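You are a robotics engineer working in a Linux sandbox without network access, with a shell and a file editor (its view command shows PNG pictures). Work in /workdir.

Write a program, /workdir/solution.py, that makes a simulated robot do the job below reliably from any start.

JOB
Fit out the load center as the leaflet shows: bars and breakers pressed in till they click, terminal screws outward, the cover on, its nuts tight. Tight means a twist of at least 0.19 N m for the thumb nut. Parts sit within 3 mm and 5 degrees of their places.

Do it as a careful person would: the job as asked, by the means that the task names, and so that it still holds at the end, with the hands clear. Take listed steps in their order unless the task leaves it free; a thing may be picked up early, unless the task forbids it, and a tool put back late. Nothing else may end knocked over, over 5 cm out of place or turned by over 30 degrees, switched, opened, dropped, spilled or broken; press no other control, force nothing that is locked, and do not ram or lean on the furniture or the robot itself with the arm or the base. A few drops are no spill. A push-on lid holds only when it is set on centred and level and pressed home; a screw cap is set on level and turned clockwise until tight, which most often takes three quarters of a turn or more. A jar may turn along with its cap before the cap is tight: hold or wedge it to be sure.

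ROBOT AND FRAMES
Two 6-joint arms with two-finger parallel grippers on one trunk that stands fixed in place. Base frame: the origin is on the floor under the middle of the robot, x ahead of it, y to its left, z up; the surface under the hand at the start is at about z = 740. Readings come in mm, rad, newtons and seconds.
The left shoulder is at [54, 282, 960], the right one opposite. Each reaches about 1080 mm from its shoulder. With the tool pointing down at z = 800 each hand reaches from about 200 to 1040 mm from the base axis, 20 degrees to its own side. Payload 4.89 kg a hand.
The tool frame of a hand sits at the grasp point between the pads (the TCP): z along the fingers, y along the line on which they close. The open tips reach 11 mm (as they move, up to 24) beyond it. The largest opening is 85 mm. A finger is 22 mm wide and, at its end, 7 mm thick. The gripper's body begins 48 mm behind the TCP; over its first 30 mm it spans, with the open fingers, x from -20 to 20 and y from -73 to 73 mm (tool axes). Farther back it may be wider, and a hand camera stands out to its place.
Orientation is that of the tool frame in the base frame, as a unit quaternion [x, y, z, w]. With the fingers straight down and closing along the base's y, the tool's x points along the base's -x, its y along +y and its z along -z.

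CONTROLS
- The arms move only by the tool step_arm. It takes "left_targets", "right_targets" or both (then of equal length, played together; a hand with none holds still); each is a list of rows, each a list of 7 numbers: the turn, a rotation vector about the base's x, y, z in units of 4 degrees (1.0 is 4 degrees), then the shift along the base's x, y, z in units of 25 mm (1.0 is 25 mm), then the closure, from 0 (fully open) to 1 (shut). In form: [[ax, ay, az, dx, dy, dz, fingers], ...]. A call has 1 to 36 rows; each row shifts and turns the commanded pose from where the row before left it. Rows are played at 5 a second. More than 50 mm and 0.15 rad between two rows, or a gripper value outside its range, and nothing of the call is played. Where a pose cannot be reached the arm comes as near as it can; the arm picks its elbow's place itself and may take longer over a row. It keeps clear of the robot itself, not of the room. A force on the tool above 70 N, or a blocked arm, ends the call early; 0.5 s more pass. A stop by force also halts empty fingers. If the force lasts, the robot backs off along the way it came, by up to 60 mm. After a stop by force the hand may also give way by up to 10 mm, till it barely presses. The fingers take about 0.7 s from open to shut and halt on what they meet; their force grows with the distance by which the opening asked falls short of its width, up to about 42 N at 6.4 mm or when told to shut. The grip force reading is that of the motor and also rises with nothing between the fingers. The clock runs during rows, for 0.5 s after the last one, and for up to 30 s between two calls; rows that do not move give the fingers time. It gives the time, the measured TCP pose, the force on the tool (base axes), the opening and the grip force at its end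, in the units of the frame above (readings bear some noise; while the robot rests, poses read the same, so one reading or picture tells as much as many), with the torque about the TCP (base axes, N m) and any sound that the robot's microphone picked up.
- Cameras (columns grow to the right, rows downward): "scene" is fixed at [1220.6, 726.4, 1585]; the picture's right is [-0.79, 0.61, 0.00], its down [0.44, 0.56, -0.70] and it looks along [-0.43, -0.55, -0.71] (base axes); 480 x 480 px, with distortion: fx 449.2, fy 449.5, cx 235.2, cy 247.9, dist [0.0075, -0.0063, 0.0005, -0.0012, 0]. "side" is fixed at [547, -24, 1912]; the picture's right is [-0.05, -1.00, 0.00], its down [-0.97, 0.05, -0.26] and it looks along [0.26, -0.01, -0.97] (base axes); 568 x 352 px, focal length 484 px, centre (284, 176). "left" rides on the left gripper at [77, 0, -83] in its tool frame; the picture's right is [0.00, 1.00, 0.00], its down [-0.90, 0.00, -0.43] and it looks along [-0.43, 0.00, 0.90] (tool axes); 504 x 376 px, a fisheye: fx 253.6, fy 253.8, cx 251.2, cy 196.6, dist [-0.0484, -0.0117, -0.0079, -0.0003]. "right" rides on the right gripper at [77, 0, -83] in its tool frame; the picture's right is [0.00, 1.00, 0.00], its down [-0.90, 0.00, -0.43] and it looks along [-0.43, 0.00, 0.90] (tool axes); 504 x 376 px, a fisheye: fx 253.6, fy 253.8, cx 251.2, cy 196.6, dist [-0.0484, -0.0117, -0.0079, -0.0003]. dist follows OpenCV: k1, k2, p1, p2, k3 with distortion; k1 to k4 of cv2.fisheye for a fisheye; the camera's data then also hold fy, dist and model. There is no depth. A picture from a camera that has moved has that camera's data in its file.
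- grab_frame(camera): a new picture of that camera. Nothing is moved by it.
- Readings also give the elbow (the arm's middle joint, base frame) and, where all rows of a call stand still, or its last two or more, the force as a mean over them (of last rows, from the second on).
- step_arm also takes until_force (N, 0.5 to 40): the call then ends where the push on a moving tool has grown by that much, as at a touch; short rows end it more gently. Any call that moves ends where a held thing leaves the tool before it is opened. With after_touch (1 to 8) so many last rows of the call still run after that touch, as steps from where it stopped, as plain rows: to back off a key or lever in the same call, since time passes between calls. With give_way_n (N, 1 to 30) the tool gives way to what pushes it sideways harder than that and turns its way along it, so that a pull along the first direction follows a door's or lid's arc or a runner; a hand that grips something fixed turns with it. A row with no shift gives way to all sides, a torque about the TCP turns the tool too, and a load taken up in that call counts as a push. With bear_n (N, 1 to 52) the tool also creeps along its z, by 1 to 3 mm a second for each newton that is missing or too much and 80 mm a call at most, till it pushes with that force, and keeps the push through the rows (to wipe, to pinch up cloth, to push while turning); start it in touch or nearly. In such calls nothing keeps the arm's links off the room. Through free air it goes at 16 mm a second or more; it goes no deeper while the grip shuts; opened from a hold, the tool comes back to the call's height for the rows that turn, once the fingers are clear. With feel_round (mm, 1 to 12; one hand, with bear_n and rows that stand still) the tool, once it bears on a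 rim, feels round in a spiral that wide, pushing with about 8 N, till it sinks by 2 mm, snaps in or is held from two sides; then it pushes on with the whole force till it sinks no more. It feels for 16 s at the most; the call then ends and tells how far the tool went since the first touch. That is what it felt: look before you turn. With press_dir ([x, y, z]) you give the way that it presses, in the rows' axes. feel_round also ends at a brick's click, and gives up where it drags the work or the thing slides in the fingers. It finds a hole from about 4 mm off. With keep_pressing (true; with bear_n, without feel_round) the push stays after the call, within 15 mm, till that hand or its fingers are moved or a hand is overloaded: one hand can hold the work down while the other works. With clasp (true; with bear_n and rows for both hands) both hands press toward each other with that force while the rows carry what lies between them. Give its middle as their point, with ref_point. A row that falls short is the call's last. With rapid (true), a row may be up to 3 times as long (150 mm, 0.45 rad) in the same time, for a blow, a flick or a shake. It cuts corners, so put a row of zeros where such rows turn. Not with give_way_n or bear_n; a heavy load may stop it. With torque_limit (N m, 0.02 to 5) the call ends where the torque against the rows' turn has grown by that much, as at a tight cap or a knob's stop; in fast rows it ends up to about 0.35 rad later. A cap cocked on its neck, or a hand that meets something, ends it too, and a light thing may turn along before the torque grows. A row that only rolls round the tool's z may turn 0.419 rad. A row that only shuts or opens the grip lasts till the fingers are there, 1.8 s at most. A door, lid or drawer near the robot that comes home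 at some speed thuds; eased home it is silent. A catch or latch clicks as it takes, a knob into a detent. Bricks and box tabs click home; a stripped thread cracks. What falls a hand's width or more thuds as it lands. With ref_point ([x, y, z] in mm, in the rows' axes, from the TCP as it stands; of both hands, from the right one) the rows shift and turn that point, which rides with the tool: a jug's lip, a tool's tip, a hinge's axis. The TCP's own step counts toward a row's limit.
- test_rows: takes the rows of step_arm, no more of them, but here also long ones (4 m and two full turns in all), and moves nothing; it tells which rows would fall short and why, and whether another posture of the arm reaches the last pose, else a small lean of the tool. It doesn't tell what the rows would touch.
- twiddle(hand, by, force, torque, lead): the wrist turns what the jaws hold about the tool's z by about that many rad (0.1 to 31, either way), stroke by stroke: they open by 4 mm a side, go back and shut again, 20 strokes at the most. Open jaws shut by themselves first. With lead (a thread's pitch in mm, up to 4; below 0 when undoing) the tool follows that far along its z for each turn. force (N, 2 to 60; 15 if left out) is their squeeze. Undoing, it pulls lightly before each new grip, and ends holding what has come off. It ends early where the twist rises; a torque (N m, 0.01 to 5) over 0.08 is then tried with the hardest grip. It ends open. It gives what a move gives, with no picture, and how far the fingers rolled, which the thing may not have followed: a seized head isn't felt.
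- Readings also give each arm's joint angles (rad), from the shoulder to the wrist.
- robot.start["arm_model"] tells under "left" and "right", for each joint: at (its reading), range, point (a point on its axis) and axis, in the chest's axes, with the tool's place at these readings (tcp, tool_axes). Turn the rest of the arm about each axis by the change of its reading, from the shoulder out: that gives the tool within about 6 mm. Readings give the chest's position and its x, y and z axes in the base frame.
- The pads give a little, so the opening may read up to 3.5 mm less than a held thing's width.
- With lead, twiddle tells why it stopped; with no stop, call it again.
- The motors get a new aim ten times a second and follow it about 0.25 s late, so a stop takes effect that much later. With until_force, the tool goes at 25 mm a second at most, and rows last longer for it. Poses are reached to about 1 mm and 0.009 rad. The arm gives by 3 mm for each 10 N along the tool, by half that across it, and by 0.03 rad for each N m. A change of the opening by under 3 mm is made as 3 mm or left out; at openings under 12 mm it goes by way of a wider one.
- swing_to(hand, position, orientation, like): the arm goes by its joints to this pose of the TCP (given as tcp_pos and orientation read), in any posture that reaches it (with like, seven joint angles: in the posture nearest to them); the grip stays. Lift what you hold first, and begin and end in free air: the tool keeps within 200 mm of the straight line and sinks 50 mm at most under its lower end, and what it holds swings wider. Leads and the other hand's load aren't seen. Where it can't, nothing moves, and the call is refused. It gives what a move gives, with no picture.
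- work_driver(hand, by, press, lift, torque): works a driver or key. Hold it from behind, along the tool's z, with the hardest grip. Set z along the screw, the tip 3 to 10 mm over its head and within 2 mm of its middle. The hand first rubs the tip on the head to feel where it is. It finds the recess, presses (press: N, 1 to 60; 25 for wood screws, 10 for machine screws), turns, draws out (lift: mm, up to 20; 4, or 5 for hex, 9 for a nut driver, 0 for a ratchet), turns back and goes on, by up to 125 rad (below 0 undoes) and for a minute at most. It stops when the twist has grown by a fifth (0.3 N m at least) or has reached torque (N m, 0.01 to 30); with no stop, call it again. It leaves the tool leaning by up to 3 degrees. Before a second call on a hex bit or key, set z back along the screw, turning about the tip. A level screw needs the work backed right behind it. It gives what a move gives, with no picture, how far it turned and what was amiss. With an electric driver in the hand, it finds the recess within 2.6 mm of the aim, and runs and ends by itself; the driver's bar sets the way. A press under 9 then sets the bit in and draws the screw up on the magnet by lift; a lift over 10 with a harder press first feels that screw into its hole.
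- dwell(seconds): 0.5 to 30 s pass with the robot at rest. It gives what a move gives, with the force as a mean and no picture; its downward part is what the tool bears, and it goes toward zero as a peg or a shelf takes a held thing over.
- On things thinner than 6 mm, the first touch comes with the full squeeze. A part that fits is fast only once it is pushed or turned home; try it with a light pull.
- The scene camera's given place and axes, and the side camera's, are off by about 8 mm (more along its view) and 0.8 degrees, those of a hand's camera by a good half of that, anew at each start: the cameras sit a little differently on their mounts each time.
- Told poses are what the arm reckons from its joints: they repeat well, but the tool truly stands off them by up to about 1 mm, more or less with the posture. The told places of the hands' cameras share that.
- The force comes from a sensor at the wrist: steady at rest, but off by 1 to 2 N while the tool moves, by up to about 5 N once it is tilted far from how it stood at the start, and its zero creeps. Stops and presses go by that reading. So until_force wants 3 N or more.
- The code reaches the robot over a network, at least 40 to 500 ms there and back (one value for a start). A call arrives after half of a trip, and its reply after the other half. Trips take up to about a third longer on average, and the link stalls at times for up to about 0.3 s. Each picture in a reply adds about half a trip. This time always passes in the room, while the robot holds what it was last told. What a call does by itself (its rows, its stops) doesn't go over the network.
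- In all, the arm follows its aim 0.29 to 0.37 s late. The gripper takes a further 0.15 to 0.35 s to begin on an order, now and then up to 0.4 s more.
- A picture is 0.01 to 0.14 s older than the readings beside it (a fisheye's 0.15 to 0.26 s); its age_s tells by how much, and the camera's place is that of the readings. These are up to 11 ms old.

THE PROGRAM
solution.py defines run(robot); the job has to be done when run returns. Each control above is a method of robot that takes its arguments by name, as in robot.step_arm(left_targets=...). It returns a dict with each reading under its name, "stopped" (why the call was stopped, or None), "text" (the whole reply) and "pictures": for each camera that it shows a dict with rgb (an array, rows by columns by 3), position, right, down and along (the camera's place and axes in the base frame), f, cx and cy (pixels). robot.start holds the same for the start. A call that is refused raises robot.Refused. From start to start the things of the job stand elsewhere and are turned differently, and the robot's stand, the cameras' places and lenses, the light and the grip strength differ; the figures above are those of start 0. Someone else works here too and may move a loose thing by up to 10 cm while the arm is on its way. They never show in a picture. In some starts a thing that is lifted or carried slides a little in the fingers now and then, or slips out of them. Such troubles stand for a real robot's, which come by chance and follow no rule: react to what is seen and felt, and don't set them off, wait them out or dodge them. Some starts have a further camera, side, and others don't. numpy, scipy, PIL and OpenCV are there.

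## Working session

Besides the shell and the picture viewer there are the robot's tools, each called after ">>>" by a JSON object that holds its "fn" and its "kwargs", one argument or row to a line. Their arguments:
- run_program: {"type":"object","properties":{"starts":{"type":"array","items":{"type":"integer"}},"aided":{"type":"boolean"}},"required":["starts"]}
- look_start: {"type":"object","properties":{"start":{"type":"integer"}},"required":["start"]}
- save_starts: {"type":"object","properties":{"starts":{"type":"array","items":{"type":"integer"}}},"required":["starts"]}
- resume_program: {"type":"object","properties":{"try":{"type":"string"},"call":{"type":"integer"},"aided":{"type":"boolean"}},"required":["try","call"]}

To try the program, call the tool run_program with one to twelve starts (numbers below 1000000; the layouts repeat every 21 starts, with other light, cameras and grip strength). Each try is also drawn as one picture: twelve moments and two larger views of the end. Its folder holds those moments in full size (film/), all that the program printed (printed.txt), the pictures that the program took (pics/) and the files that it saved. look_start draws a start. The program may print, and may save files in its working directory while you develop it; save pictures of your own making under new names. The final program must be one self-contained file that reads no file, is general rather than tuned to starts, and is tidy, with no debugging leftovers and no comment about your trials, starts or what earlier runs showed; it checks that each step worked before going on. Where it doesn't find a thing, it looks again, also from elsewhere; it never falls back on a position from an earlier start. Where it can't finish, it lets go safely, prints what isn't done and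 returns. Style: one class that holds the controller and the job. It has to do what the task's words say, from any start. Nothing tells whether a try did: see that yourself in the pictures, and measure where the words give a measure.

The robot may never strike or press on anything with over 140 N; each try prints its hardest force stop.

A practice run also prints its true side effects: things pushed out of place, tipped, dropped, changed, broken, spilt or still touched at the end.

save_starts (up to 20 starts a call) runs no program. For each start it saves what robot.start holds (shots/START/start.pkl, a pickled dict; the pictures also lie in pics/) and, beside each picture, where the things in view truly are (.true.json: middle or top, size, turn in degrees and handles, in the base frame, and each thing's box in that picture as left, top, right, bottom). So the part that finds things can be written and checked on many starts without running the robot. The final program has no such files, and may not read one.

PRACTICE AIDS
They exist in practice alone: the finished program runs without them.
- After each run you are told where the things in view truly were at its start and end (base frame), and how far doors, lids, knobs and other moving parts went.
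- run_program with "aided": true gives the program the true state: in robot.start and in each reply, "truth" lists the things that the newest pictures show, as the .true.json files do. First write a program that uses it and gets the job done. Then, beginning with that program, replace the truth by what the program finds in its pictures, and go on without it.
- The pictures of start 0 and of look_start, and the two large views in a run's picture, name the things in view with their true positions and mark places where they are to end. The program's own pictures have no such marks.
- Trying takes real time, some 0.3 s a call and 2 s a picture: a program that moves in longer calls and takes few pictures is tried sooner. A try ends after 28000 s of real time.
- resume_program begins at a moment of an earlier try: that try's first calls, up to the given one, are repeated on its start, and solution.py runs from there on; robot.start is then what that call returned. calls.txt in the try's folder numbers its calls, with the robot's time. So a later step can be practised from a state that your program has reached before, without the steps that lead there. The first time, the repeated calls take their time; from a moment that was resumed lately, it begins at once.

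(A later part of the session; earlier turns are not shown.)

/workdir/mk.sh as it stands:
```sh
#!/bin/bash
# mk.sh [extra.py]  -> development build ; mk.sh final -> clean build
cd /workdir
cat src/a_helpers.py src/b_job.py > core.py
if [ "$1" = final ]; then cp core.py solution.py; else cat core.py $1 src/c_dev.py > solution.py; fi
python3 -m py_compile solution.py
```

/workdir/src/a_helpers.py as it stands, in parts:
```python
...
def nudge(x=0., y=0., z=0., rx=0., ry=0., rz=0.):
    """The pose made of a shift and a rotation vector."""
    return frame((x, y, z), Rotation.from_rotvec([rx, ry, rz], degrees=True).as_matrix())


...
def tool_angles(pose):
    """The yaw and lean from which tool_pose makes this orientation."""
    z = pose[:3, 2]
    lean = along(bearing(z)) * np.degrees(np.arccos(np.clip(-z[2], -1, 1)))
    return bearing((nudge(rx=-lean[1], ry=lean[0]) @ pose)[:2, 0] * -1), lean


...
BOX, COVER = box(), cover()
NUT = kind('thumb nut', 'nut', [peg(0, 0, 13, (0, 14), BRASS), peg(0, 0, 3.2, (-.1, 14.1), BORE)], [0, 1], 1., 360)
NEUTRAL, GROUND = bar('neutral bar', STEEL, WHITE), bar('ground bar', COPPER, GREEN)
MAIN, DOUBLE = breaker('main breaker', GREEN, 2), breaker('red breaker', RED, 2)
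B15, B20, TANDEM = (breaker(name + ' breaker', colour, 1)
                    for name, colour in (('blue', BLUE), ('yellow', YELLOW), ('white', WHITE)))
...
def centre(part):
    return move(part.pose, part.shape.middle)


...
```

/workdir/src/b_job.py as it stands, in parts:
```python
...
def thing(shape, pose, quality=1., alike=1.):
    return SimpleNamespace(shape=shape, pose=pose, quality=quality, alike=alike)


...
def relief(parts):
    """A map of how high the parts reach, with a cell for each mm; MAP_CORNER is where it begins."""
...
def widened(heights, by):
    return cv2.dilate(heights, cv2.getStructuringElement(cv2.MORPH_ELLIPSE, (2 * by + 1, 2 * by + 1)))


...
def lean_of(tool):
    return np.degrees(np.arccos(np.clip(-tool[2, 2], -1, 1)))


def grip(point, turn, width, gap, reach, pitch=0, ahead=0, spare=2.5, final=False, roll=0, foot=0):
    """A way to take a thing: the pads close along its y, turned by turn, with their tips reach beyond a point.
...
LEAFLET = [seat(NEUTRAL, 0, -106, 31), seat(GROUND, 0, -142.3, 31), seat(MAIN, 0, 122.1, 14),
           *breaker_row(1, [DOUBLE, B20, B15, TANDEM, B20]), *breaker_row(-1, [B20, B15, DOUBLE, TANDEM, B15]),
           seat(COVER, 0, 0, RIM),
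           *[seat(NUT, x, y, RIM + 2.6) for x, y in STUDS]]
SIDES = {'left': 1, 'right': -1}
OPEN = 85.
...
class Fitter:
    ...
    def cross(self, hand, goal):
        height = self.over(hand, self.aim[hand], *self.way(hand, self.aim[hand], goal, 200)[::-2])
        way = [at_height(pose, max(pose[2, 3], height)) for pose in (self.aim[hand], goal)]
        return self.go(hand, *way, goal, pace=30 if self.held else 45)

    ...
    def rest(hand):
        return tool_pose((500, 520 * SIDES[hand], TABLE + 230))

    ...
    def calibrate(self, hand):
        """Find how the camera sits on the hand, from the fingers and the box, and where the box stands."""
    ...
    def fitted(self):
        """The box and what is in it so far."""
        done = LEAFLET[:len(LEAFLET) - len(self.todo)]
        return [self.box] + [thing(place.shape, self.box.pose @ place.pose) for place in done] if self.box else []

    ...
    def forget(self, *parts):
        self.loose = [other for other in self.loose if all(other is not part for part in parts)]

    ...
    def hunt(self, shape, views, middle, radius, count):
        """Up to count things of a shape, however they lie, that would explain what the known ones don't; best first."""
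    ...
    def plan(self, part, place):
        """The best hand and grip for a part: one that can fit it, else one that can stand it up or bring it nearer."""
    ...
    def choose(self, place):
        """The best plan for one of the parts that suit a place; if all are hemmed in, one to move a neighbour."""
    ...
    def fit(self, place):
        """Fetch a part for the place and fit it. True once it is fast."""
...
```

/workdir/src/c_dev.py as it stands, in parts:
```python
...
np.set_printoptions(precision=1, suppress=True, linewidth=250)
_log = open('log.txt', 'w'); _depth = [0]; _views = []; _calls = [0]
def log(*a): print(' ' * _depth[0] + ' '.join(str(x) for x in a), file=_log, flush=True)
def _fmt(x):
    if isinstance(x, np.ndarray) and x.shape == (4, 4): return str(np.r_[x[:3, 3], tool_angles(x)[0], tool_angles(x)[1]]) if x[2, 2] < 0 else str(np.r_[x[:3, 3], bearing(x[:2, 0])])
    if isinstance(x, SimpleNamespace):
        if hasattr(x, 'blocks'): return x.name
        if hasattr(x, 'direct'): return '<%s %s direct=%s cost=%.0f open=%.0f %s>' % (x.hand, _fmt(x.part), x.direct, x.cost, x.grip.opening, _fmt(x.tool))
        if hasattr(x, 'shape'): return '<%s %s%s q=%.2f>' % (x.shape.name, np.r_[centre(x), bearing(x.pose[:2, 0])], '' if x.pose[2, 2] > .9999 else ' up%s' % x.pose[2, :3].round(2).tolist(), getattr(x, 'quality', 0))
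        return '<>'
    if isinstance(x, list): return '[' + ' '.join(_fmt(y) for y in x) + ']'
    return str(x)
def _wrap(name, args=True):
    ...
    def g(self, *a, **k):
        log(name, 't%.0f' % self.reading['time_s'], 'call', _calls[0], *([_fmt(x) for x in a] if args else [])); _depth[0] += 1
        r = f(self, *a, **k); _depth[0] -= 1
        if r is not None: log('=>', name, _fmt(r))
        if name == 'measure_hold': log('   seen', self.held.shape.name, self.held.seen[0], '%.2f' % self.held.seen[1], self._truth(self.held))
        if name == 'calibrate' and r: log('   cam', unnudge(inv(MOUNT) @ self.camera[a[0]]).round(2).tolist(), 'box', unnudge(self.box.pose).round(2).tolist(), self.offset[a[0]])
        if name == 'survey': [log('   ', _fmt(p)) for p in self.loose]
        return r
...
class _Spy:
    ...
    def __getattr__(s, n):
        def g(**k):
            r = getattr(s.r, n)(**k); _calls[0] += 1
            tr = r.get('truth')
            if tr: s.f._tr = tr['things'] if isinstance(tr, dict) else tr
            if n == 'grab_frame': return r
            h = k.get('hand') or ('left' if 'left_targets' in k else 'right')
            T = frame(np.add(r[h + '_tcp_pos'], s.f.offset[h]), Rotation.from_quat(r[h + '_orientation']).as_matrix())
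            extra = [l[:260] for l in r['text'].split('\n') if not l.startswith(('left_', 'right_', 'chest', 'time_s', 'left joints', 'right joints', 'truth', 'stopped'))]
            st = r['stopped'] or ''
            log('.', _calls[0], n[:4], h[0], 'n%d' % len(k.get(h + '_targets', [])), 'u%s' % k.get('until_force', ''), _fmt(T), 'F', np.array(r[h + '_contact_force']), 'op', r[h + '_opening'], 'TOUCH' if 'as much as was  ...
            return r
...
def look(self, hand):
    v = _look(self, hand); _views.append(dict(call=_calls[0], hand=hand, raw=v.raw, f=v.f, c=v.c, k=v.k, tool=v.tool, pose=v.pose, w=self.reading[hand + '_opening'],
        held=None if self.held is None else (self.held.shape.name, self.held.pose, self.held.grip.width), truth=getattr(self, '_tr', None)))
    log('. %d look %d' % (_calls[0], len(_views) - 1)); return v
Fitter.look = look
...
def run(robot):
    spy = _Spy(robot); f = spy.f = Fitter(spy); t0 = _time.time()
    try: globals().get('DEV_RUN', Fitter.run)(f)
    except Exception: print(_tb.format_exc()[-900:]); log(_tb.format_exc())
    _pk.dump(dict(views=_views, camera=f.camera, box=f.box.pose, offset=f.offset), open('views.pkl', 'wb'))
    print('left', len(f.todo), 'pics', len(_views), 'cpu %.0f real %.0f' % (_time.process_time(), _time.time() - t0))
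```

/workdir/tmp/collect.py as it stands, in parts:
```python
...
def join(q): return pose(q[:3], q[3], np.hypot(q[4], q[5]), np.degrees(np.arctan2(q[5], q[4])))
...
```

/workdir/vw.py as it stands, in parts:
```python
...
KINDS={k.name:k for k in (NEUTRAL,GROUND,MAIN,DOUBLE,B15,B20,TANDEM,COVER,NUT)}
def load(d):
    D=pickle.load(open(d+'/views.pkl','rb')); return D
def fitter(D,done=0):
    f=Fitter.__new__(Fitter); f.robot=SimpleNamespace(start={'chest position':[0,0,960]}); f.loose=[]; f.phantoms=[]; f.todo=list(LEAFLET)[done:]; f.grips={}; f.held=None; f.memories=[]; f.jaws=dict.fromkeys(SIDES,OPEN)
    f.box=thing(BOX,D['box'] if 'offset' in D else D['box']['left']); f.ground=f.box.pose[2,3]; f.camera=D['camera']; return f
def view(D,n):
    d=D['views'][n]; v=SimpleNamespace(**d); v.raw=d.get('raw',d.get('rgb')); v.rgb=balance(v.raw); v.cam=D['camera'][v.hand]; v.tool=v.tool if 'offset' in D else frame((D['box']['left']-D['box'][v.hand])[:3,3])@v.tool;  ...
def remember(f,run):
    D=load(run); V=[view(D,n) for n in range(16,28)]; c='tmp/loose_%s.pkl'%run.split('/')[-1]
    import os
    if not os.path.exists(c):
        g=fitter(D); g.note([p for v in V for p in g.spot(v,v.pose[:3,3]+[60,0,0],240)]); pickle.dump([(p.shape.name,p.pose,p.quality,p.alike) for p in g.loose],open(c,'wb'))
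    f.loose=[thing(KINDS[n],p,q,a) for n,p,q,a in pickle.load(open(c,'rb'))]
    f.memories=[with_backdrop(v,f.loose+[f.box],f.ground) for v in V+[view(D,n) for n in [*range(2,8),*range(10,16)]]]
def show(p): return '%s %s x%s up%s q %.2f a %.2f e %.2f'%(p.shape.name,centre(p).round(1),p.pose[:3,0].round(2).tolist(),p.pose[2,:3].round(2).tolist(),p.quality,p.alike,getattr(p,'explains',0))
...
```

View /workdir/tmp/m1.png

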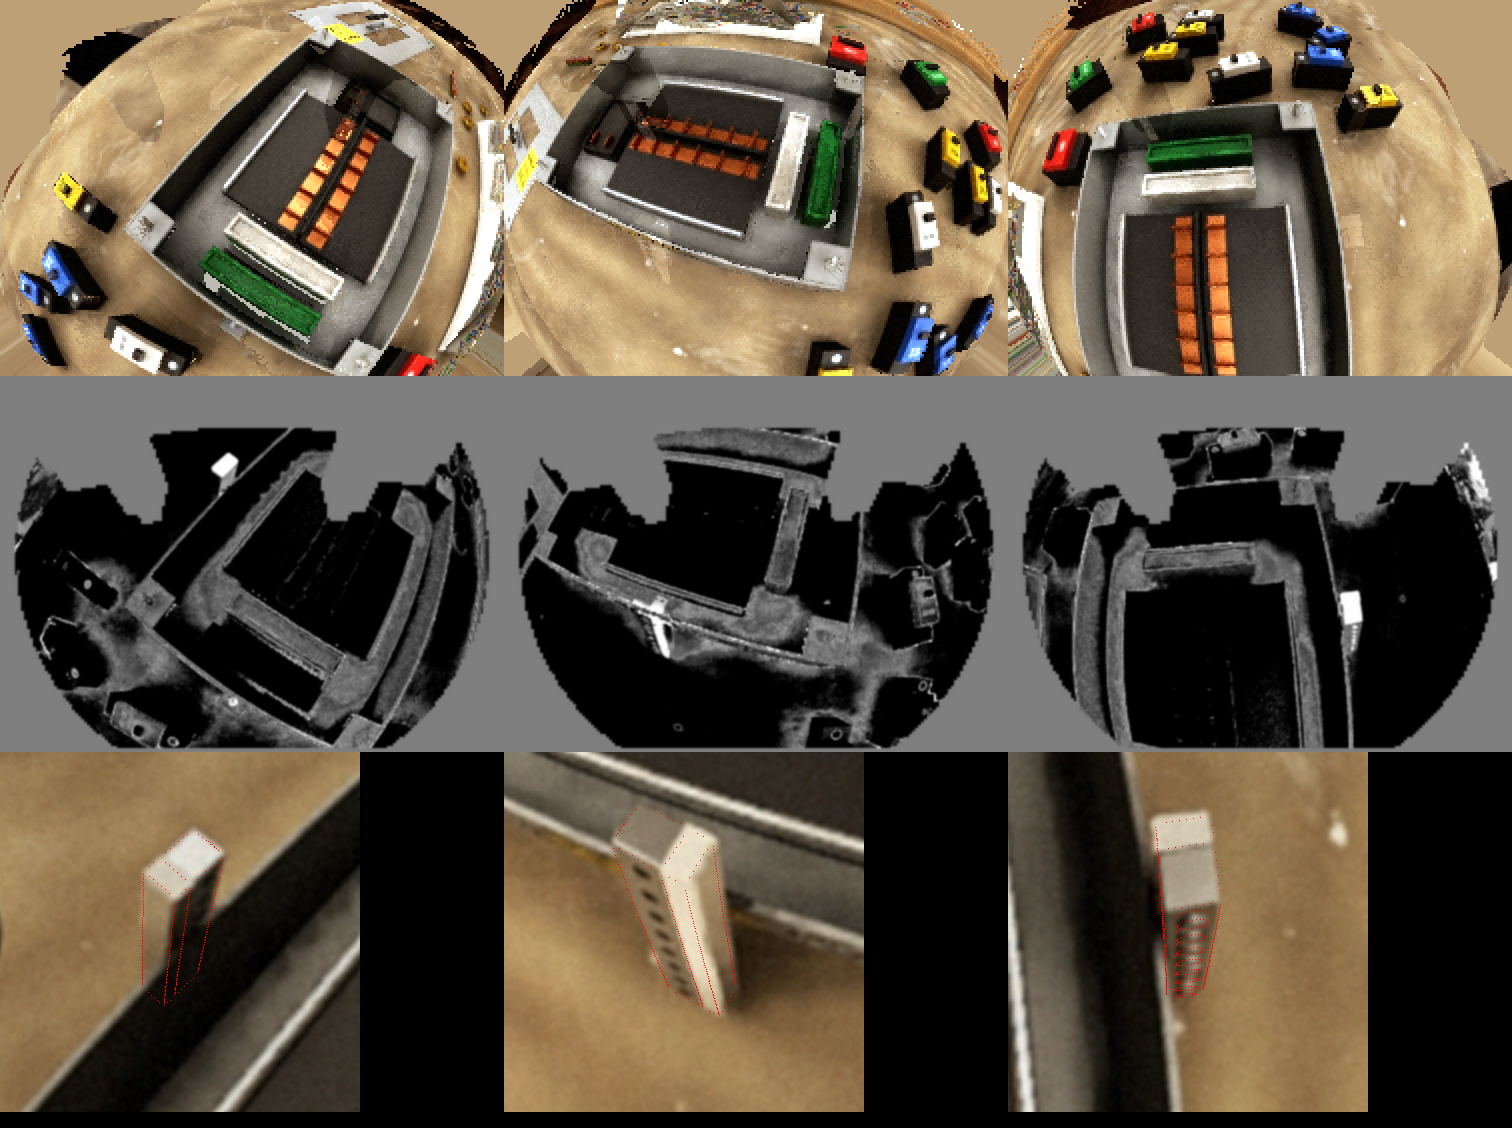

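```bash
cd /workdir && cat > tmp/t_hunt.py <<'E'
import sys,time,os; sys.path.insert(0,'/workdir')
from vw import *
np.set_printoptions(precision=1,suppress=True)
D=load('runs/013_start4'); f=fitter(D); remember(f,'runs/012_start4')
V=[view(D,n) for n in range(22,34)]
f.loose=[thing(KINDS[n],p,q,a) for n,p,q,a in pickle.load(open('tmp/loose013.pkl','rb'))]
f.loose=[p for p in f.loose if p.shape.family!='bar' and p.quality>.79]
got=[]
for sh in (NEUTRAL,GROUND,MAIN,DOUBLE,B20,TANDEM,NUT):
    t=time.time(); g=f.hunt(sh,V,(780,0),620,8); print(sh.name,'  t %.0f'%(time.time()-t))
    for p in g[:5]: print('    ',show(p))
    got+=g[:1]
f.loose+=got; f.inside=widened(relief(f.fitted()),3)
for p in got:
    t=time.time(); pl=f.plan(p,[q for q in LEAFLET if q.shape is p.shape][0]); print(p.shape.name, pl and (pl.hand,pl.direct,round(pl.cost),pl.grip.width,tool_angles(pl.tool)),'%.1f s'%(time.time()-t))
E
python3 tmp/t_hunt.py; cat > tmp/t_plan.py <<'E'
import sys,time,os,json,glob; sys.path.insert(0,'/workdir')
from vw import *
np.set_printoptions(precision=0,suppress=True)
D=load('runs/014_start1')
K={'neutral bar':NEUTRAL,'ground bar':GROUND,'main breaker':MAIN,'double breaker':DOUBLE,'panel cover':COVER,'thumb nut':NUT}
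for s in map(int,sys.argv[1:]):
    T={}
    for fn in glob.glob('shots/%d/pics/*.true.json'%s):
        for t in json.load(open(fn))['things']: T[t['name'],tuple(t['centre'])]=t
    f=fitter(D); singles=[B15,B20,TANDEM,B20,B15,TANDEM,B20,B15]
    for t in T.values():
        sh=K.get(t['name']) or singles.pop(); f.loose.append(thing(sh,nudge(*t['centre'][:2],f.ground,rz=t['yaw']+90)))
    out=[]; t0=time.time(); n=0
    while f.todo and any(p.shape is f.todo[0].shape for p in f.loose):
        f.inside=widened(relief(f.fitted()),3); pl=f.choose(f.todo[0])
        if pl is None: out.append('NONE '+f.todo[0].shape.name); break
        n+=1+(not pl.direct)
        out.append('%s:%s%s w%d l%d r%d c%d'%(pl.part.shape.name[:3],pl.hand[0],'' if pl.direct else '*',pl.grip.width,lean_of(pl.tool),pl.grip.roll,pl.cost)); f.forget(pl.part)
        if pl.part.shape is f.todo[0].shape: f.todo.pop(0)
    print(s,'lifts',n,'%.0fs'%(time.time()-t0),' | '.join(out))
E
python3 tmp/t_plan.py 1 2 3 4 5 6
```

```text
neutral bar   t 26
     neutral bar [550.3  13.4 751.2] x[-0.23, 0.97, -0.0] up[-0.0, -0.0, -1.0] q 0.66 a 0.57 e 0.37
     neutral bar [546.6  11.6 746.8] x[0.23, -0.97, -0.0] up[-0.0, 1.0, 0.0] q 0.49 a 0.37 e 0.53
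     neutral bar [ 722.5 -270.4  751.2] x[-0.89, -0.45, 0.0] up[0.0, 0.0, -1.0] q 0.42 a 0.46 e 0.04
     neutral bar [ 756.3 -260.1  790.7] x[-0.0, -0.0, -1.0] up[-1.0, -0.0, 0.0] q 0.14 a 0.25 e 0.15
ground bar   t 21
     ground bar [986.  330.7 746.8] x[-0.03, -1.0, 0.0] up[0.0, 1.0, -0.0] q 0.94 a 0.49 e 0.54
     ground bar [986.  330.7 746.8] x[-0.03, -1.0, 0.0] up[0.0, 1.0, 0.0] q 0.94 a 0.49 e 0.54
main breaker   t 6
     main breaker [1072.2 -352.3  766.3] x[0.39, 0.92, -0.0] up[-0.0, 1.0, 0.0] q 0.99 a 0.81 e 0.73
red breaker   t 5
     red breaker [ 939.9 -482.3  766.3] x[0.8, 0.6, -0.0] up[-0.0, 1.0, -0.0] q 0.99 a 0.86 e 0.72
yellow breaker   t 9
     yellow breaker [ 589.  -197.8  753.2] x[0.84, 0.54, -0.0] up[-0.0, 1.0, -0.0] q 0.99 a 0.78 e 0.50
white breaker   t 13
     white breaker [ 739.2 -241.9  753.2] x[0.92, 0.4, 0.0] up[0.0, 1.0, 0.0] q 0.93 a 0.85 e 0.58
     white breaker [ 739.2 -241.9  753.2] x[0.92, 0.4, -0.0] up[-0.0, 1.0, 0.0] q 0.93 a 0.85 e 0.58
     white breaker [ 925.  -463.4  773.4] x[-0.8, -0.6, -0.0] up[-0.0, -0.0, -1.0] q 0.38 a 0.88 e 0.53
     white breaker [ 589.  -197.8  753.2] x[0.84, 0.54, 0.0] up[0.0, 1.0, 0.0] q 0.80 a 0.45 e 0.30
     white breaker [1054.4 -344.5  753.2] x[-0.39, -0.92, 0.0] up[0.0, 1.0, 0.0] q 0.26 a 0.44 e 0.61
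thumb nut   t 11
     thumb nut [1015.3  196.8  747.8] x[0.5, 0.87, -0.0] up[-0.0, 0.0, 1.0] q 0.90 a 0.65 e 0.37
     thumb nut [976.8 315.1 754.6] x[0.68, -0.33, -0.65] up[-0.65, -0.25, 0.71] q 0.74 a 0.65 e 0.18
     thumb nut [981.2 357.9 753.7] x[0.01, 1.0, -0.0] up[-0.0, 1.0, 0.0] q 0.81 a 0.48 e 0.10
     thumb nut [ 606.8 -208.7  753.7] x[-0.0, 0.0, 1.0] up[1.0, -0.0, 0.0] q 0.53 a 0.61 e 0.19
     thumb nut [540.2  44.8 753.7] x[-0.41, 0.91, -0.0] up[-0.0, 1.0, -0.0] q 0.29 a 0.46 e 0.03
neutral bar ('left', False, 252, 12, (np.float64(-76.72868035284965), array([  9.2, -38.9]))) 0.8 s
ground bar None 0.6 s
main breaker ('right', False, 224, 76, (np.float64(-23.13878877464587), array([23. , -9.8]))) 0.4 s
red breaker ('right', False, 205, 57, (np.float64(37.155262505832596), array([-0.,  0.]))) 0.4 s
yellow breaker ('right', False, 158, 76, (np.float64(-57.01992504918932), array([-24.5,  37.7]))) 0.4 s
white breaker ('right', False, 155, 76, (np.float64(-66.5072359956534), array([-17.9,  41.3]))) 0.4 s
thumb nut ('left', False, 118, 26, (np.float64(-160.0550111247957), array([18.8,  6.8]))) 0.5 s
1 lifts 19 6s neu:l w12 l4 r0 c4 | gro:l* w12 l28 r15 c133 | mai:r w44 l14 r0 c11 | red:r w44 l16 r6 c39 | yel:r w44 l4 r0 c2 | blu:r w44 l0 r0 c4 | whi:r w44 l0 r0 c4 | yel:r w44 l0 r0 c2 | yel:r w44 l0 r0 c3 | blu:r w44 l0 r0 c5 | red:r* w51 l9 r0 c106 | whi:r w44 l0 r0 c5 | blu:r w44 l0 r0 c5 | cov:l w11 l0 r0 c0 | thu:l w26 l0 r0 c0 | thu:l* w26 l30 r0 c126
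2 lifts 19 6s neu:l w12 l4 r0 c4 | gro:l* w12 l4 r0 c104 | mai:r w44 l16 r6 c39 | red:r w44 l16 r6 c40 | yel:r w44 l4 r0 c2 | blu:r w44 l0 r0 c1 | whi:r w44 l0 r0 c4 | yel:r w44 l0 r0 c2 | yel:r w44 l0 r0 c3 | blu:r w44 l0 r0 c3 | red:r w44 l6 r6 c34 | whi:r w44 l0 r0 c4 | blu:r w44 l0 r0 c4 | cov:l w11 l0 r0 c0 | thu:l* w26 l20 r0 c120 | thu:l* w26 l20 r0 c111
3 lifts 22 6s neu:l w12 l4 r0 c4 | gro:l* w12 l5 r-5 c107 | mai:r* w51 l15 r0 c108 | red:r* w51 l15 r0 c108 | yel:r w44 l4 r0 c2 | blu:r w44 l0 r0 c4 | whi:r w44 l0 r0 c4 | yel:r w44 l0 r0 c2 | yel:r w44 l0 r0 c3 | blu:r w44 l0 r0 c4 | red:r* w51 l20 r0 c114 | whi:r w44 l0 r0 c4 | blu:r w44 l0 r0 c5 | cov:l w11 l0 r0 c0 | thu:l* w26 l20 r0 c109 | thu:l* w26 l20 r0 c122
4 lifts 21 6s neu:l w12 l4 r0 c4 | gro:l* w12 l5 r-5 c107 | mai:r* w51 l20 r0 c114 | red:r w44 l16 r6 c39 | yel:r w44 l4 r0 c2 | blu:r w44 l0 r0 c3 | whi:r w44 l0 r0 c4 | yel:r w44 l0 r0 c2 | yel:r w44 l0 r0 c3 | blu:r w44 l0 r0 c5 | red:r* w51 l15 r0 c112 | whi:r w44 l0 r0 c5 | blu:r w44 l0 r0 c5 | cov:l w11 l0 r0 c-1 | thu:l* w26 l20 r0 c109 | thu:l* w26 l19 r0 c117
5 lifts 19 6s neu:l w12 l7 r-5 c8 | gro:l* w12 l0 r0 c103 | mai:r w44 l15 r0 c11 | red:r w44 l15 r0 c11 | yel:r w44 l4 r0 c2 | blu:r w44 l0 r0 c4 | whi:r w44 l0 r0 c3 | yel:r w44 l0 r0 c2 | yel:r w44 l0 r0 c3 | blu:r w44 l0 r0 c4 | red:r w44 l6 r6 c34 | whi:r w44 l0 r0 c4 | blu:r w44 l0 r0 c5 | cov:l w11 l0 r0 c0 | thu:l* w26 l20 r0 c109 | thu:l* w26 l20 r0 c110
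6 lifts 20 6s neu:l w12 l4 r0 c3 | gro:l* w12 l0 r0 c102 | mai:r w44 l16 r-6 c40 | red:r w44 l15 r0 c10 | yel:r w44 l4 r0 c2 | blu:r w44 l0 r0 c2 | whi:r w44 l0 r0 c3 | yel:r w44 l0 r0 c2 | yel:r w44 l0 r0 c4 | blu:r w44 l0 r0 c4 | red:r* w51 l15 r0 c108 | whi:r w44 l0 r0 c4 | blu:r w44 l0 r0 c5 | cov:l w11 l0 r0 c0 | thu:l* w26 l20 r0 c109 | thu:l* w26 l20 r0 c118
```

```bash
cd /workdir && python3 - <<'E'
d=open('src/c_dev.py').read()
d=d.replace("""            r = getattr(s.r, n)(**k); _calls[0] += 1
""","""            cut = globals().get('DEV_CUT', lambda *a: False)(s.f, n, k)
            r = getattr(s.r, n)(**k); _calls[0] += 1
            if cut: r['stopped'] = 'TEST DROP: the held thing left the tool'
""")
d=d.replace("log('. %d look %d' % (_calls[0], len(_views) - 1)); return v","v.index = len(_views) - 1; log('. %d look %d' % (_calls[0], len(_views) - 1)); return v")
d=d.replace("""        r = f(self, *a, **k); _depth[0] -= 1
""","""        if name == 'hunt': _hunts.append(dict(shape=a[0].name, views=[v.index for v in a[1]], args=a[2:], call=_calls[0], done=len(LEAFLET) - len(self.todo), loose=[(p.shape.name, p.pose, p.quality, p.alike) for p in self.loose])); log('hunt#', len(_hunts) - 1, _hunts[-1]['views'])
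        r = f(self, *a, **k); _depth[0] -= 1
        if name == 'examine' and r: log('   truth', [(t['name'], t['centre'], t['yaw'], t['tilt']) for t in (getattr(self, '_tr', None) or []) if np.linalg.norm(t['centre'] - centre(r)) < 25])
""")
d=d.replace("_views = [];","_views = []; _hunts = [];")
d=d.replace("dict(views=_views,","dict(views=_views, hunts=_hunts,")
d=d.replace("getattr(x, 'quality', 0))","getattr(x, 'quality', 0)) + ('a%.2f e%.2f' % (x.alike, x.explains) if hasattr(x, 'explains') else '')")
d=d.replace("""'<%s %s direct=%s cost=%.0f open=%.0f %s>' % (x.hand, _fmt(x.part), x.direct, x.cost, x.grip.opening, _fmt(x.tool))""","""'<%s %s direct=%s cost=%.0f w=%.0f roll=%d %s>' % (x.hand, _fmt(x.part), x.direct, x.cost, x.grip.width, x.grip.roll, _fmt(x.tool))""")
open('src/c_dev.py','w').write(d)
E
cat > tmp/e_inj.py <<'E'

_rng = np.random.default_rng(); _quota = [0]
def DEV_CUT(f, name, k):
    if name != 'step_arm' or not f.held or not _quota[0] or 'until_force' in k: return False
    rows = k.get(f.held.hand + '_targets')
    if not rows or len(rows) < 7 or np.abs(np.array(rows)[:, 3:5]).sum() < 3 or _rng.random() < .25: return False
    _quota[0] -= 1; at = int(_rng.integers(1, len(rows) - 1)); rows = rows[:at + 3]
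    for row in rows[at:]: row[6] = max(0, 1 - (f.held.grip.width + 20) / OPEN)
    k[f.held.hand + '_targets'] = rows; f.jaws[f.held.hand] = min(OPEN, f.held.grip.width + 20)
    return True
def DEV_RUN(f):
    assert all(f.calibrate(hand) for hand in SIDES)
    while f.todo:
        _quota[0] = int(_rng.random() < .7)
        ok = f.fit(f.todo[0]); log('RESULT', ok, f.todo[0].shape.name)
        if not ok: print('failed', f.todo[0].shape.name, _calls[0])
        f.todo.pop(0)
    for hand in SIDES: f.cross(hand, f.rest(hand))
E
./mk.sh tmp/e_inj.py
```

```text
(no output)
```

>>> {"fn": "run_program", "kwargs": {
  "starts": [1,7],
  "aided": true
}}

```text
start 1: the program ran to its end; ended at 34368 s after 18817 calls; force stops 0; side effects: lc nut0 on the floor; picture: runs/016_start1/film.png
truly, at the start (base frame, mm): panel cover middle [754.0, 386.0, 759.0], turned -90.0 degrees; double breaker middle [980.0, -193.0, 773.0], turned -63.0 degrees; branch breaker middle [836.0, -302.0, 773.0], turned -90.0 degrees; branch breaker middle [731.0, -347.0, 773.0], turned -102.0 degrees; branch breaker middle [836.0, -419.0, 773.0], turned -121.0 degrees; branch breaker middle [740.0, -199.0, 773.0], turned -90.0 degrees; branch breaker middle [655.0, -430.0, 773.0], turned -85.0 degrees; branch breaker middle [853.0, -234.0, 773.0], turned -83.0 degrees; double breaker middle [956.0, -413.0, 773.0], turned -68.0 degrees; branch breaker middle [646.0, -271.0, 773.0], turned -114.0 degrees; branch breaker middle [835.0, -352.0, 773.0], turned -96.0 degrees; main breaker middle [970.0, -316.0, 773.0], turned -106.0 degrees; neutral bar middle [900.0, 246.0, 750.0], turned -7.0 degrees; ground bar middle [1076.0, 314.0, 750.0], turned 31.0 degrees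; thumb nut middle [1065.0, 215.0, 747.0], turned -113.0 degrees; thumb nut middle [957.0, 334.0, 747.0], turned -122.0 degrees
truly, at the end (base frame, mm): panel cover middle [650.0, 299.0, 762.0], turned -180.0 degrees; double breaker middle [567.0, 1.0, 773.0], turned 33.0 degrees; branch breaker middle [861.0, 13.0, 787.0], turned -90.0 degrees; branch breaker middle [779.0, 39.0, 787.0], turned 90.0 degrees; branch breaker middle [861.0, -39.0, 787.0], turned -90.0 degrees; branch breaker middle [743.0, -69.0, 775.0], turned 180.0 degrees; branch breaker middle [794.0, -78.0, 801.0], turned -90.0 degrees; branch breaker middle [596.0, -137.0, 752.0], turned -62.0 degrees; double breaker middle [773.0, -9.0, 787.0], turned -106.0 degrees; branch breaker middle [861.0, -13.0, 787.0], turned -90.0 degrees; branch breaker middle [861.0, -66.0, 787.0], turned -90.0 degrees; main breaker middle [874.0, 58.0, 792.0], turned 0.0 degrees; neutral bar middle [820.0, -106.0, 781.0], turned 90.0 degrees; ground bar middle [510.0, -5.0, 746.0], turned -131.0 degrees; thumb nut middle [-276.0, -4166.0, 13.0], turned -91.0 degrees; thumb nut middle [723.0, 152.0, 812.0], turned -122.0 degrees
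failed ground bar 302
failed main breaker 499
failed red breaker 1038
failed yellow breaker 1857
failed red breaker 6997
failed white breaker 10492
failed blue breaker 10802
failed cover 13813
failed thumb nut 15368
failed thumb nut 17028
failed thumb nut 18815
left 0 pics 2018 cpu 3803 real 26149

start 7: the program ran to its end; ended at 7354 s after 3057 calls; force stops 0; side effects: none; picture: runs/016_start7/film.png
truly, at the start (base frame, mm): panel cover middle [707.0, 389.0, 759.0], turned -84.0 degrees; double breaker middle [996.0, -222.0, 773.0], turned -91.0 degrees; branch breaker middle [828.0, -295.0, 773.0], turned -79.0 degrees; branch breaker middle [634.0, -239.0, 773.0], turned -63.0 degrees; branch breaker middle [973.0, -419.0, 773.0], turned -98.0 degrees; branch breaker middle [620.0, -113.0, 773.0], turned -87.0 degrees; branch breaker middle [727.0, -398.0, 773.0], turned -99.0 degrees; branch breaker middle [890.0, -214.0, 773.0], turned -71.0 degrees; double breaker middle [829.0, -464.0, 773.0], turned -93.0 degrees; branch breaker middle [754.0, -229.0, 773.0], turned -64.0 degrees; branch breaker middle [847.0, -356.0, 773.0], turned -93.0 degrees; main breaker middle [954.0, -350.0, 773.0], turned -100.0 degrees; neutral bar middle [942.0, 287.0, 750.0], turned -26.0 degrees; ground bar middle [916.0, 445.0, 750.0], turned 16.0 degrees; thumb nut middle [1025.0, 98.0, 747.0], turned -91.0 degrees; thumb nut middle [1037.0, 183.0, 747.0], turned -75.0 degrees
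truly, at the end (base frame, mm): panel cover middle [820.0, -1.0, 821.0], turned -90.0 degrees; double breaker middle [779.0, 0.0, 787.0], turned 90.0 degrees; branch breaker middle [779.0, 65.0, 787.0], turned 89.0 degrees; branch breaker middle [861.0, -13.0, 787.0], turned -90.0 degrees; branch breaker middle [779.0, -39.0, 787.0], turned 90.0 degrees; branch breaker middle [861.0, 13.0, 787.0], turned -91.0 degrees; branch breaker middle [779.0, -66.0, 787.0], turned 90.0 degrees; branch breaker middle [861.0, -39.0, 787.0], turned -90.0 degrees; double breaker middle [861.0, 52.0, 787.0], turned -90.0 degrees; branch breaker middle [779.0, 39.0, 787.0], turned 90.0 degrees; branch breaker middle [861.0, -66.0, 787.0], turned -90.0 degrees; main breaker middle [820.0, 122.0, 787.0], turned -90.0 degrees; neutral bar middle [820.0, -106.0, 781.0], turned -90.0 degrees; ground bar middle [570.0, 31.0, 750.0], turned 60.0 degrees; thumb nut middle [571.0, 184.0, 753.0], turned 75.0 degrees; thumb nut middle [723.0, 152.0, 812.0], turned -74.0 degrees
failed ground bar 679
failed thumb nut 2202
failed thumb nut 3055
left 0 pics 489 cpu 812 real 4799
```

```bash
cd /workdir && ls -la runs/016_start1 runs/016_start7 | head -30; df -h . | tail -1; grep -v '^ *\. ' runs/016_start7/log.txt | grep -v 'check t\|pick t\|choose t\|let_go\|free_spot t\|hunt t' | cut -c1-200 | sed -n '25,190p'
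```

```text
runs/016_start1:
total 1129968
drwxr-xr-x  4 agent agent       4096 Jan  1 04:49 .
drwxr-xr-x 31 agent agent       4096 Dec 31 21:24 ..
-rw-r--r--  1 agent agent     457405 Jan  1  1970 calls.txt
drwxr-xr-x  2 agent agent       4096 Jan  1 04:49 film
-rw-r--r--  1 agent agent    1337312 Jan  1  1970 film.png
-rw-r--r--  1 agent agent    1787851 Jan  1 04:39 log.txt
drwxr-xr-x  2 agent agent     143360 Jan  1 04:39 pics
-rw-r--r--  1 agent agent        299 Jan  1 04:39 printed.txt
-rw-r--r--  1 agent agent      75342 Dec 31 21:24 solution.py
-rw-r--r--  1 agent agent 1153247938 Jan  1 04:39 views.pkl

runs/016_start7:
total 274708
drwxr-xr-x  4 agent agent      4096 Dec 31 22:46 .
drwxr-xr-x 31 agent agent      4096 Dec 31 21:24 ..
-rw-r--r--  1 agent agent     69660 Jan  1  1970 calls.txt
drwxr-xr-x  2 agent agent      4096 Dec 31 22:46 film
-rw-r--r--  1 agent agent   1308127 Jan  1  1970 film.png
-rw-r--r--  1 agent agent    318510 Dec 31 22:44 log.txt
drwxr-xr-x  2 agent agent     36864 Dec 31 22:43 pics
-rw-r--r--  1 agent agent       100 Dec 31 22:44 printed.txt
-rw-r--r--  1 agent agent     75342 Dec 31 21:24 solution.py
-rw-r--r--  1 agent agent 279452405 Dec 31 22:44 views.pkl
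/dev/vda        252G  4.5G   77G   6% /
     <yellow breaker [ 847.5 -357.2  772.7   -2.4] q=0.97>
     <yellow breaker [ 829.5 -295.7  772.7   12. ] q=0.97>
     <thumb nut [1035.8  182.3  747.    -7.1] q=0.86>
     <thumb nut [1023.8   98.4  747.    -4.2] q=0.88>
     <thumb nut [1065.8  376.4  747.    -4.8] q=0.85>
     <thumb nut [1083.1  248.8  747.    -0.7] q=0.85>
 => choose <left <neutral bar [941.4 285.2 750.5  63.2] q=0.96> direct=True cost=4 w=12 roll=0 [940.6 283.5 773.   63.2   2.3   4.5]>
  => check <neutral bar [941.5 286.6 750.5  63.4] q=0.97>
 => pick True
 click_in t226 call 109
 => click_in True
=> fit True
RESULT True neutral bar
fit t248 call 122 <ground bar [   0.  -142.3   41.5    0. ] q=0.00>
 => choose <left <ground bar [915.5 443.8 750.5 106.3] q=0.96> direct=False cost=104 w=12 roll=0 [915.5 443.8 773.1 -73.7   0.   -0. ]>
  => check <ground bar [915.9 444.3 750.5 105.9] q=0.97>
 => pick True
 set_down t267 call 130
  => free_spot [569.6  30.6 773.1 -30.    0.   -0. ]
 => set_down False
 recover t272 call 131
  examine t275 call 134 ground bar [570.   29.4 843.3]
    hunt# 0 [30, 31, 32]
   => hunt [<ground bar [399.1 162.3 750.5  89.5] q=0.05>a0.14 e0.07]
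    hunt# 1 [33, 34, 35, 36]
   => hunt []
  survey t328 call 157
    hunt# 2 [37, 38, 39, 40, 41, 42, 43, 44, 45, 46, 47, 48]
   => hunt []
      <cover [707.  387.8 757.7   5.4] q=1.00>
      <blue breaker [ 633.4 -240.1  772.7   25.6] q=0.98>
      <red breaker [ 829.1 -464.9  772.7   -2.9] q=0.97>
      <blue breaker [ 726.1 -398.1  772.7  -10.3] q=0.98>
      <yellow breaker [ 618.6 -113.7  772.7    2. ] q=0.98>
      <red breaker [ 996.  -222.   772.7   -0.9] q=0.94>
      <white breaker [ 973.2 -419.6  772.7   -8.1] q=0.87>
      <main breaker [ 953.5 -349.9  772.7  -10.5] q=0.88>
      <white breaker [ 890.1 -214.7  772.7   18.9] q=0.89>
      <blue breaker [ 753.6 -228.9  772.7   25.6] q=0.88>
      <thumb nut [1036.1  181.8  747.     7.2] q=0.90>
      <yellow breaker [ 829.6 -295.8  772.7   12. ] q=0.97>
      <yellow breaker [ 847.1 -356.2  772.7   -3.7] q=0.88>
      <thumb nut [1066.   376.4  747.     0.8] q=0.86>
      <thumb nut [1024.2   97.6  747.    -2.7] q=0.88>
      <thumb nut [1082.9  248.6  747.    -0.1] q=0.85>
 survey t391 call 196 0
   hunt# 3 [49, 50, 51, 52, 53, 54, 55, 56, 57, 58, 59, 60]
  => hunt [<ground bar [ 457.2 -119.6  746.1  -43.4] up[0.0, 1.0, 0.0] q=0.42>a0.30 e0.06]
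  examine t479 call 236 ground bar [ 457.2 -119.6  746.1]
    hunt# 4 [61, 62, 63]
   => hunt []
    hunt# 5 [64, 65, 66, 67]
   => hunt [<ground bar [ 465.1 -128.7  746.1  -43.3] up[0.0, 1.0, -0.0] q=0.85>a0.48 e0.48]
     truth [('ground bar', [467.0, -127.0, 746.0], -134.0, 90)]
  => examine <ground bar [ 465.1 -128.7  746.1  -43.3] up[0.0, 1.0, -0.0] q=0.85>a0.48 e0.48
     <cover [707.1 387.9 757.7   5.4] q=0.99>
     <red breaker [ 828.9 -464.7  772.7   -2.8] q=0.97>
     <blue breaker [ 633.4 -240.4  772.7   25.5] q=0.98>
     <blue breaker [ 726.3 -398.1  772.7  -10.1] q=0.98>
     <yellow breaker [ 618.8 -113.6  772.7    2.1] q=0.97>
     <red breaker [ 995.8 -221.9  772.7   -0.9] q=0.97>
     <blue breaker [ 753.7 -229.   772.7   25.7] q=0.91>
     <main breaker [ 953.5 -349.9  772.7  -10.4] q=0.87>
     <white breaker [ 973.2 -419.7  772.7   -7.8] q=0.86>
     <thumb nut [1035.7  182.3  747.     7.9] q=0.92>
     <white breaker [ 890.2 -214.8  772.7   18.7] q=0.89>
     <yellow breaker [ 829.4 -295.5  772.7   12. ] q=0.97>
     <yellow breaker [ 847.6 -357.   772.7   -2.5] q=0.97>
     <thumb nut [1065.8  376.6  747.    -3.5] q=0.86>
     <thumb nut [1023.9   98.   747.    -0.6] q=0.88>
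     <thumb nut [1083.   248.9  747.     0.1] q=0.85>
     <ground bar [ 465.1 -128.7  746.1  -43.3] up[0.0, 1.0, -0.0] q=0.85>a0.48 e0.48
 => choose <left <ground bar [ 465.1 -128.7  746.1  -43.3] up[0.0, 1.0, -0.0] q=0.85>a0.48 e0.48 direct=False cost=261 w=20 roll=0 [426.2 -92.1 766.  -43.3  29.1 -27.4]>
  => check <ground bar [ 464.3 -128.7  746.1  -43.2] up[0.0, 1.0, -0.0] q=0.73>
 => pick True
 set_down t600 call 270
  => free_spot [586.9  20.6 843.4 -30.  -43.3  25. ]
 => set_down True
 => choose <right <ground bar [568.9  31.6 790.   73.9] up[-1.0, -0.0, -0.0] q=1.00> direct=False cost=150 w=12 roll=0 [561.5  18.6 844.9  60.   22.5  39. ]>
  => check <ground bar [567.4  30.8 790.   73.6] up[-1.0, -0.0, -0.0] q=0.64>
 => pick True
 set_down t638 call 287
  => free_spot [583.9  83.6 765.4  75.  -11.6 -43.5]
 => set_down True
 => choose <right <ground bar [ 569.9   30.7  750.5 -104.9] q=1.00> direct=False cost=100 w=12 roll=0 [569.9  30.7 773.1  75.1  -0.    0. ]>
  => check <ground bar [569.9  31.1 750.5  74.1] q=0.81>
 => pick True
 set_down t672 call 301
  => free_spot [569.6  30.6 773.1  30.    0.    0. ]
 => set_down True
 => choose <right <ground bar [570.   29.9 750.5  30. ] q=1.00> direct=False cost=98 w=12 roll=0 [570.   29.9 773.1  30.    0.    0. ]>
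  => check <ground bar [569.9  30.3 750.5  29.5] q=0.96>
 => pick True
 set_down t704 call 315
  => free_spot [569.6  30.6 773.1  30.    0.    0. ]
 => set_down True
 => choose <right <ground bar [570.1  29.8 750.5  29.9] q=1.00> direct=False cost=98 w=12 roll=0 [570.1  29.8 773.1  29.9   0.    0. ]>
  => check <ground bar [570.4  30.2 750.5  29.4] q=0.93>
 => pick True
 set_down t734 call 329
  => free_spot [569.6  30.6 773.1  30.    0.    0. ]
 => set_down True
 => choose <right <ground bar [569.8  29.8 750.5  29.9] q=1.00> direct=False cost=98 w=12 roll=0 [569.8  29.8 773.1  29.9   0.    0. ]>
  => check <ground bar [569.9  29.9 750.5  29.4] q=0.97>
 => pick True
 set_down t767 call 347
  => free_spot [569.6  30.6 773.1  30.    0.    0. ]
 => set_down True
 => choose <right <ground bar [570.   29.8 750.5  29.9] q=1.00> direct=False cost=98 w=12 roll=0 [570.   29.8 773.1  29.9   0.    0. ]>
  => check <ground bar [570.2  30.3 750.5  29.6] q=0.99>
 => pick True
 set_down t798 call 361
  => free_spot [569.6  30.6 773.1  30.    0.    0. ]
 => set_down True
 => choose <right <ground bar [569.9  29.7 750.5  29.9] q=1.00> direct=False cost=98 w=12 roll=0 [569.9  29.7 773.1  29.9   0.    0. ]>
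  => check <ground bar [570.3  30.2 750.5  29.5] q=0.97>
 => pick True
 set_down t830 call 377
  => free_spot [569.6  30.6 773.1  30.    0.    0. ]
 => set_down True
 => choose <right <ground bar [570.   31.4 750.5  29.9] q=1.00> direct=False cost=98 w=12 roll=0 [570.   31.4 773.1  29.9   0.    0. ]>
  => check <ground bar [569.3  31.2 750.5  29.4] q=0.96>
 => pick True
 set_down t860 call 391
  => free_spot [569.6  30.6 773.1  30.    0.    0. ]
 => set_down True
 => choose <right <ground bar [570.1  31.1 750.5  29.9] q=1.00> direct=False cost=98 w=12 roll=0 [570.1  31.1 773.1  29.9   0.    0. ]>
  => check <ground bar [569.5  30.9 750.5  29.7] q=0.97>
 => pick True
 set_down t890 call 405
  => free_spot [569.6  30.6 773.1  30.    0.    0. ]
 => set_down True
 => choose <right <ground bar [570.2  31.2 750.5  29.9] q=1.00> direct=False cost=98 w=12 roll=0 [570.2  31.2 773.1  29.9   0.    0. ]>
  => check <ground bar [569.6  30.9 750.5  29.6] q=0.97>
 => pick True
 set_down t920 call 419
  => free_spot [569.6  30.6 773.1  30.    0.    0. ]
 => set_down True
 => choose <right <ground bar [570.3  31.  750.5  29.9] q=1.00> direct=False cost=98 w=12 roll=0 [570.3  31.  773.1  29.9   0.    0. ]>
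  => check <ground bar [569.3  30.7 750.5  29.7] q=0.98>
 => pick True
 set_down t950 call 433
  => free_spot [569.6  30.6 773.1  30.    0.    0. ]
 => set_down True
 => choose <right <ground bar [570.2  30.6 750.5  29.9] q=1.00> direct=False cost=98 w=12 roll=0 [570.2  30.6 773.1  29.9   0.    0. ]>
  => check <ground bar [569.8  30.6 750.5  29.7] q=0.98>
 => pick True
 set_down t982 call 449
  => free_spot [569.6  30.6 773.1  30.    0.    0. ]
 => set_down True
 => choose <right <ground bar [569.1  30.9 750.5  29.9] q=1.00> direct=False cost=98 w=12 roll=0 [569.1  30.9 773.1  29.9   0.    0. ]>
  => check <ground bar [569.2  31.  750.5  29.3] q=0.96>
 => pick True
 set_down t1013 call 463
  => free_spot [569.6  30.6 773.1  30.    0.    0. ]
 => set_down True
 => choose <right <ground bar [569.1  30.8 750.5  29.7] q=1.00> direct=False cost=98 w=12 roll=0 [569.1  30.8 773.1  29.7   0.    0. ]>
  => check <ground bar [569.5  31.3 750.5  29.3] q=0.96>
 => pick True
 set_down t1045 call 479
  => free_spot [569.6  30.6 773.1  30.    0.    0. ]
 => set_down True
 => choose <right <ground bar [570.7  30.4 750.5  29.7] q=1.00> direct=False cost=98 w=12 roll=0 [570.7  30.4 773.1  29.7   0.    0. ]>
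  => check <ground bar [570.4  30.4 750.5  29.4] q=0.97>
 => pick True
 set_down t1075 call 493
```

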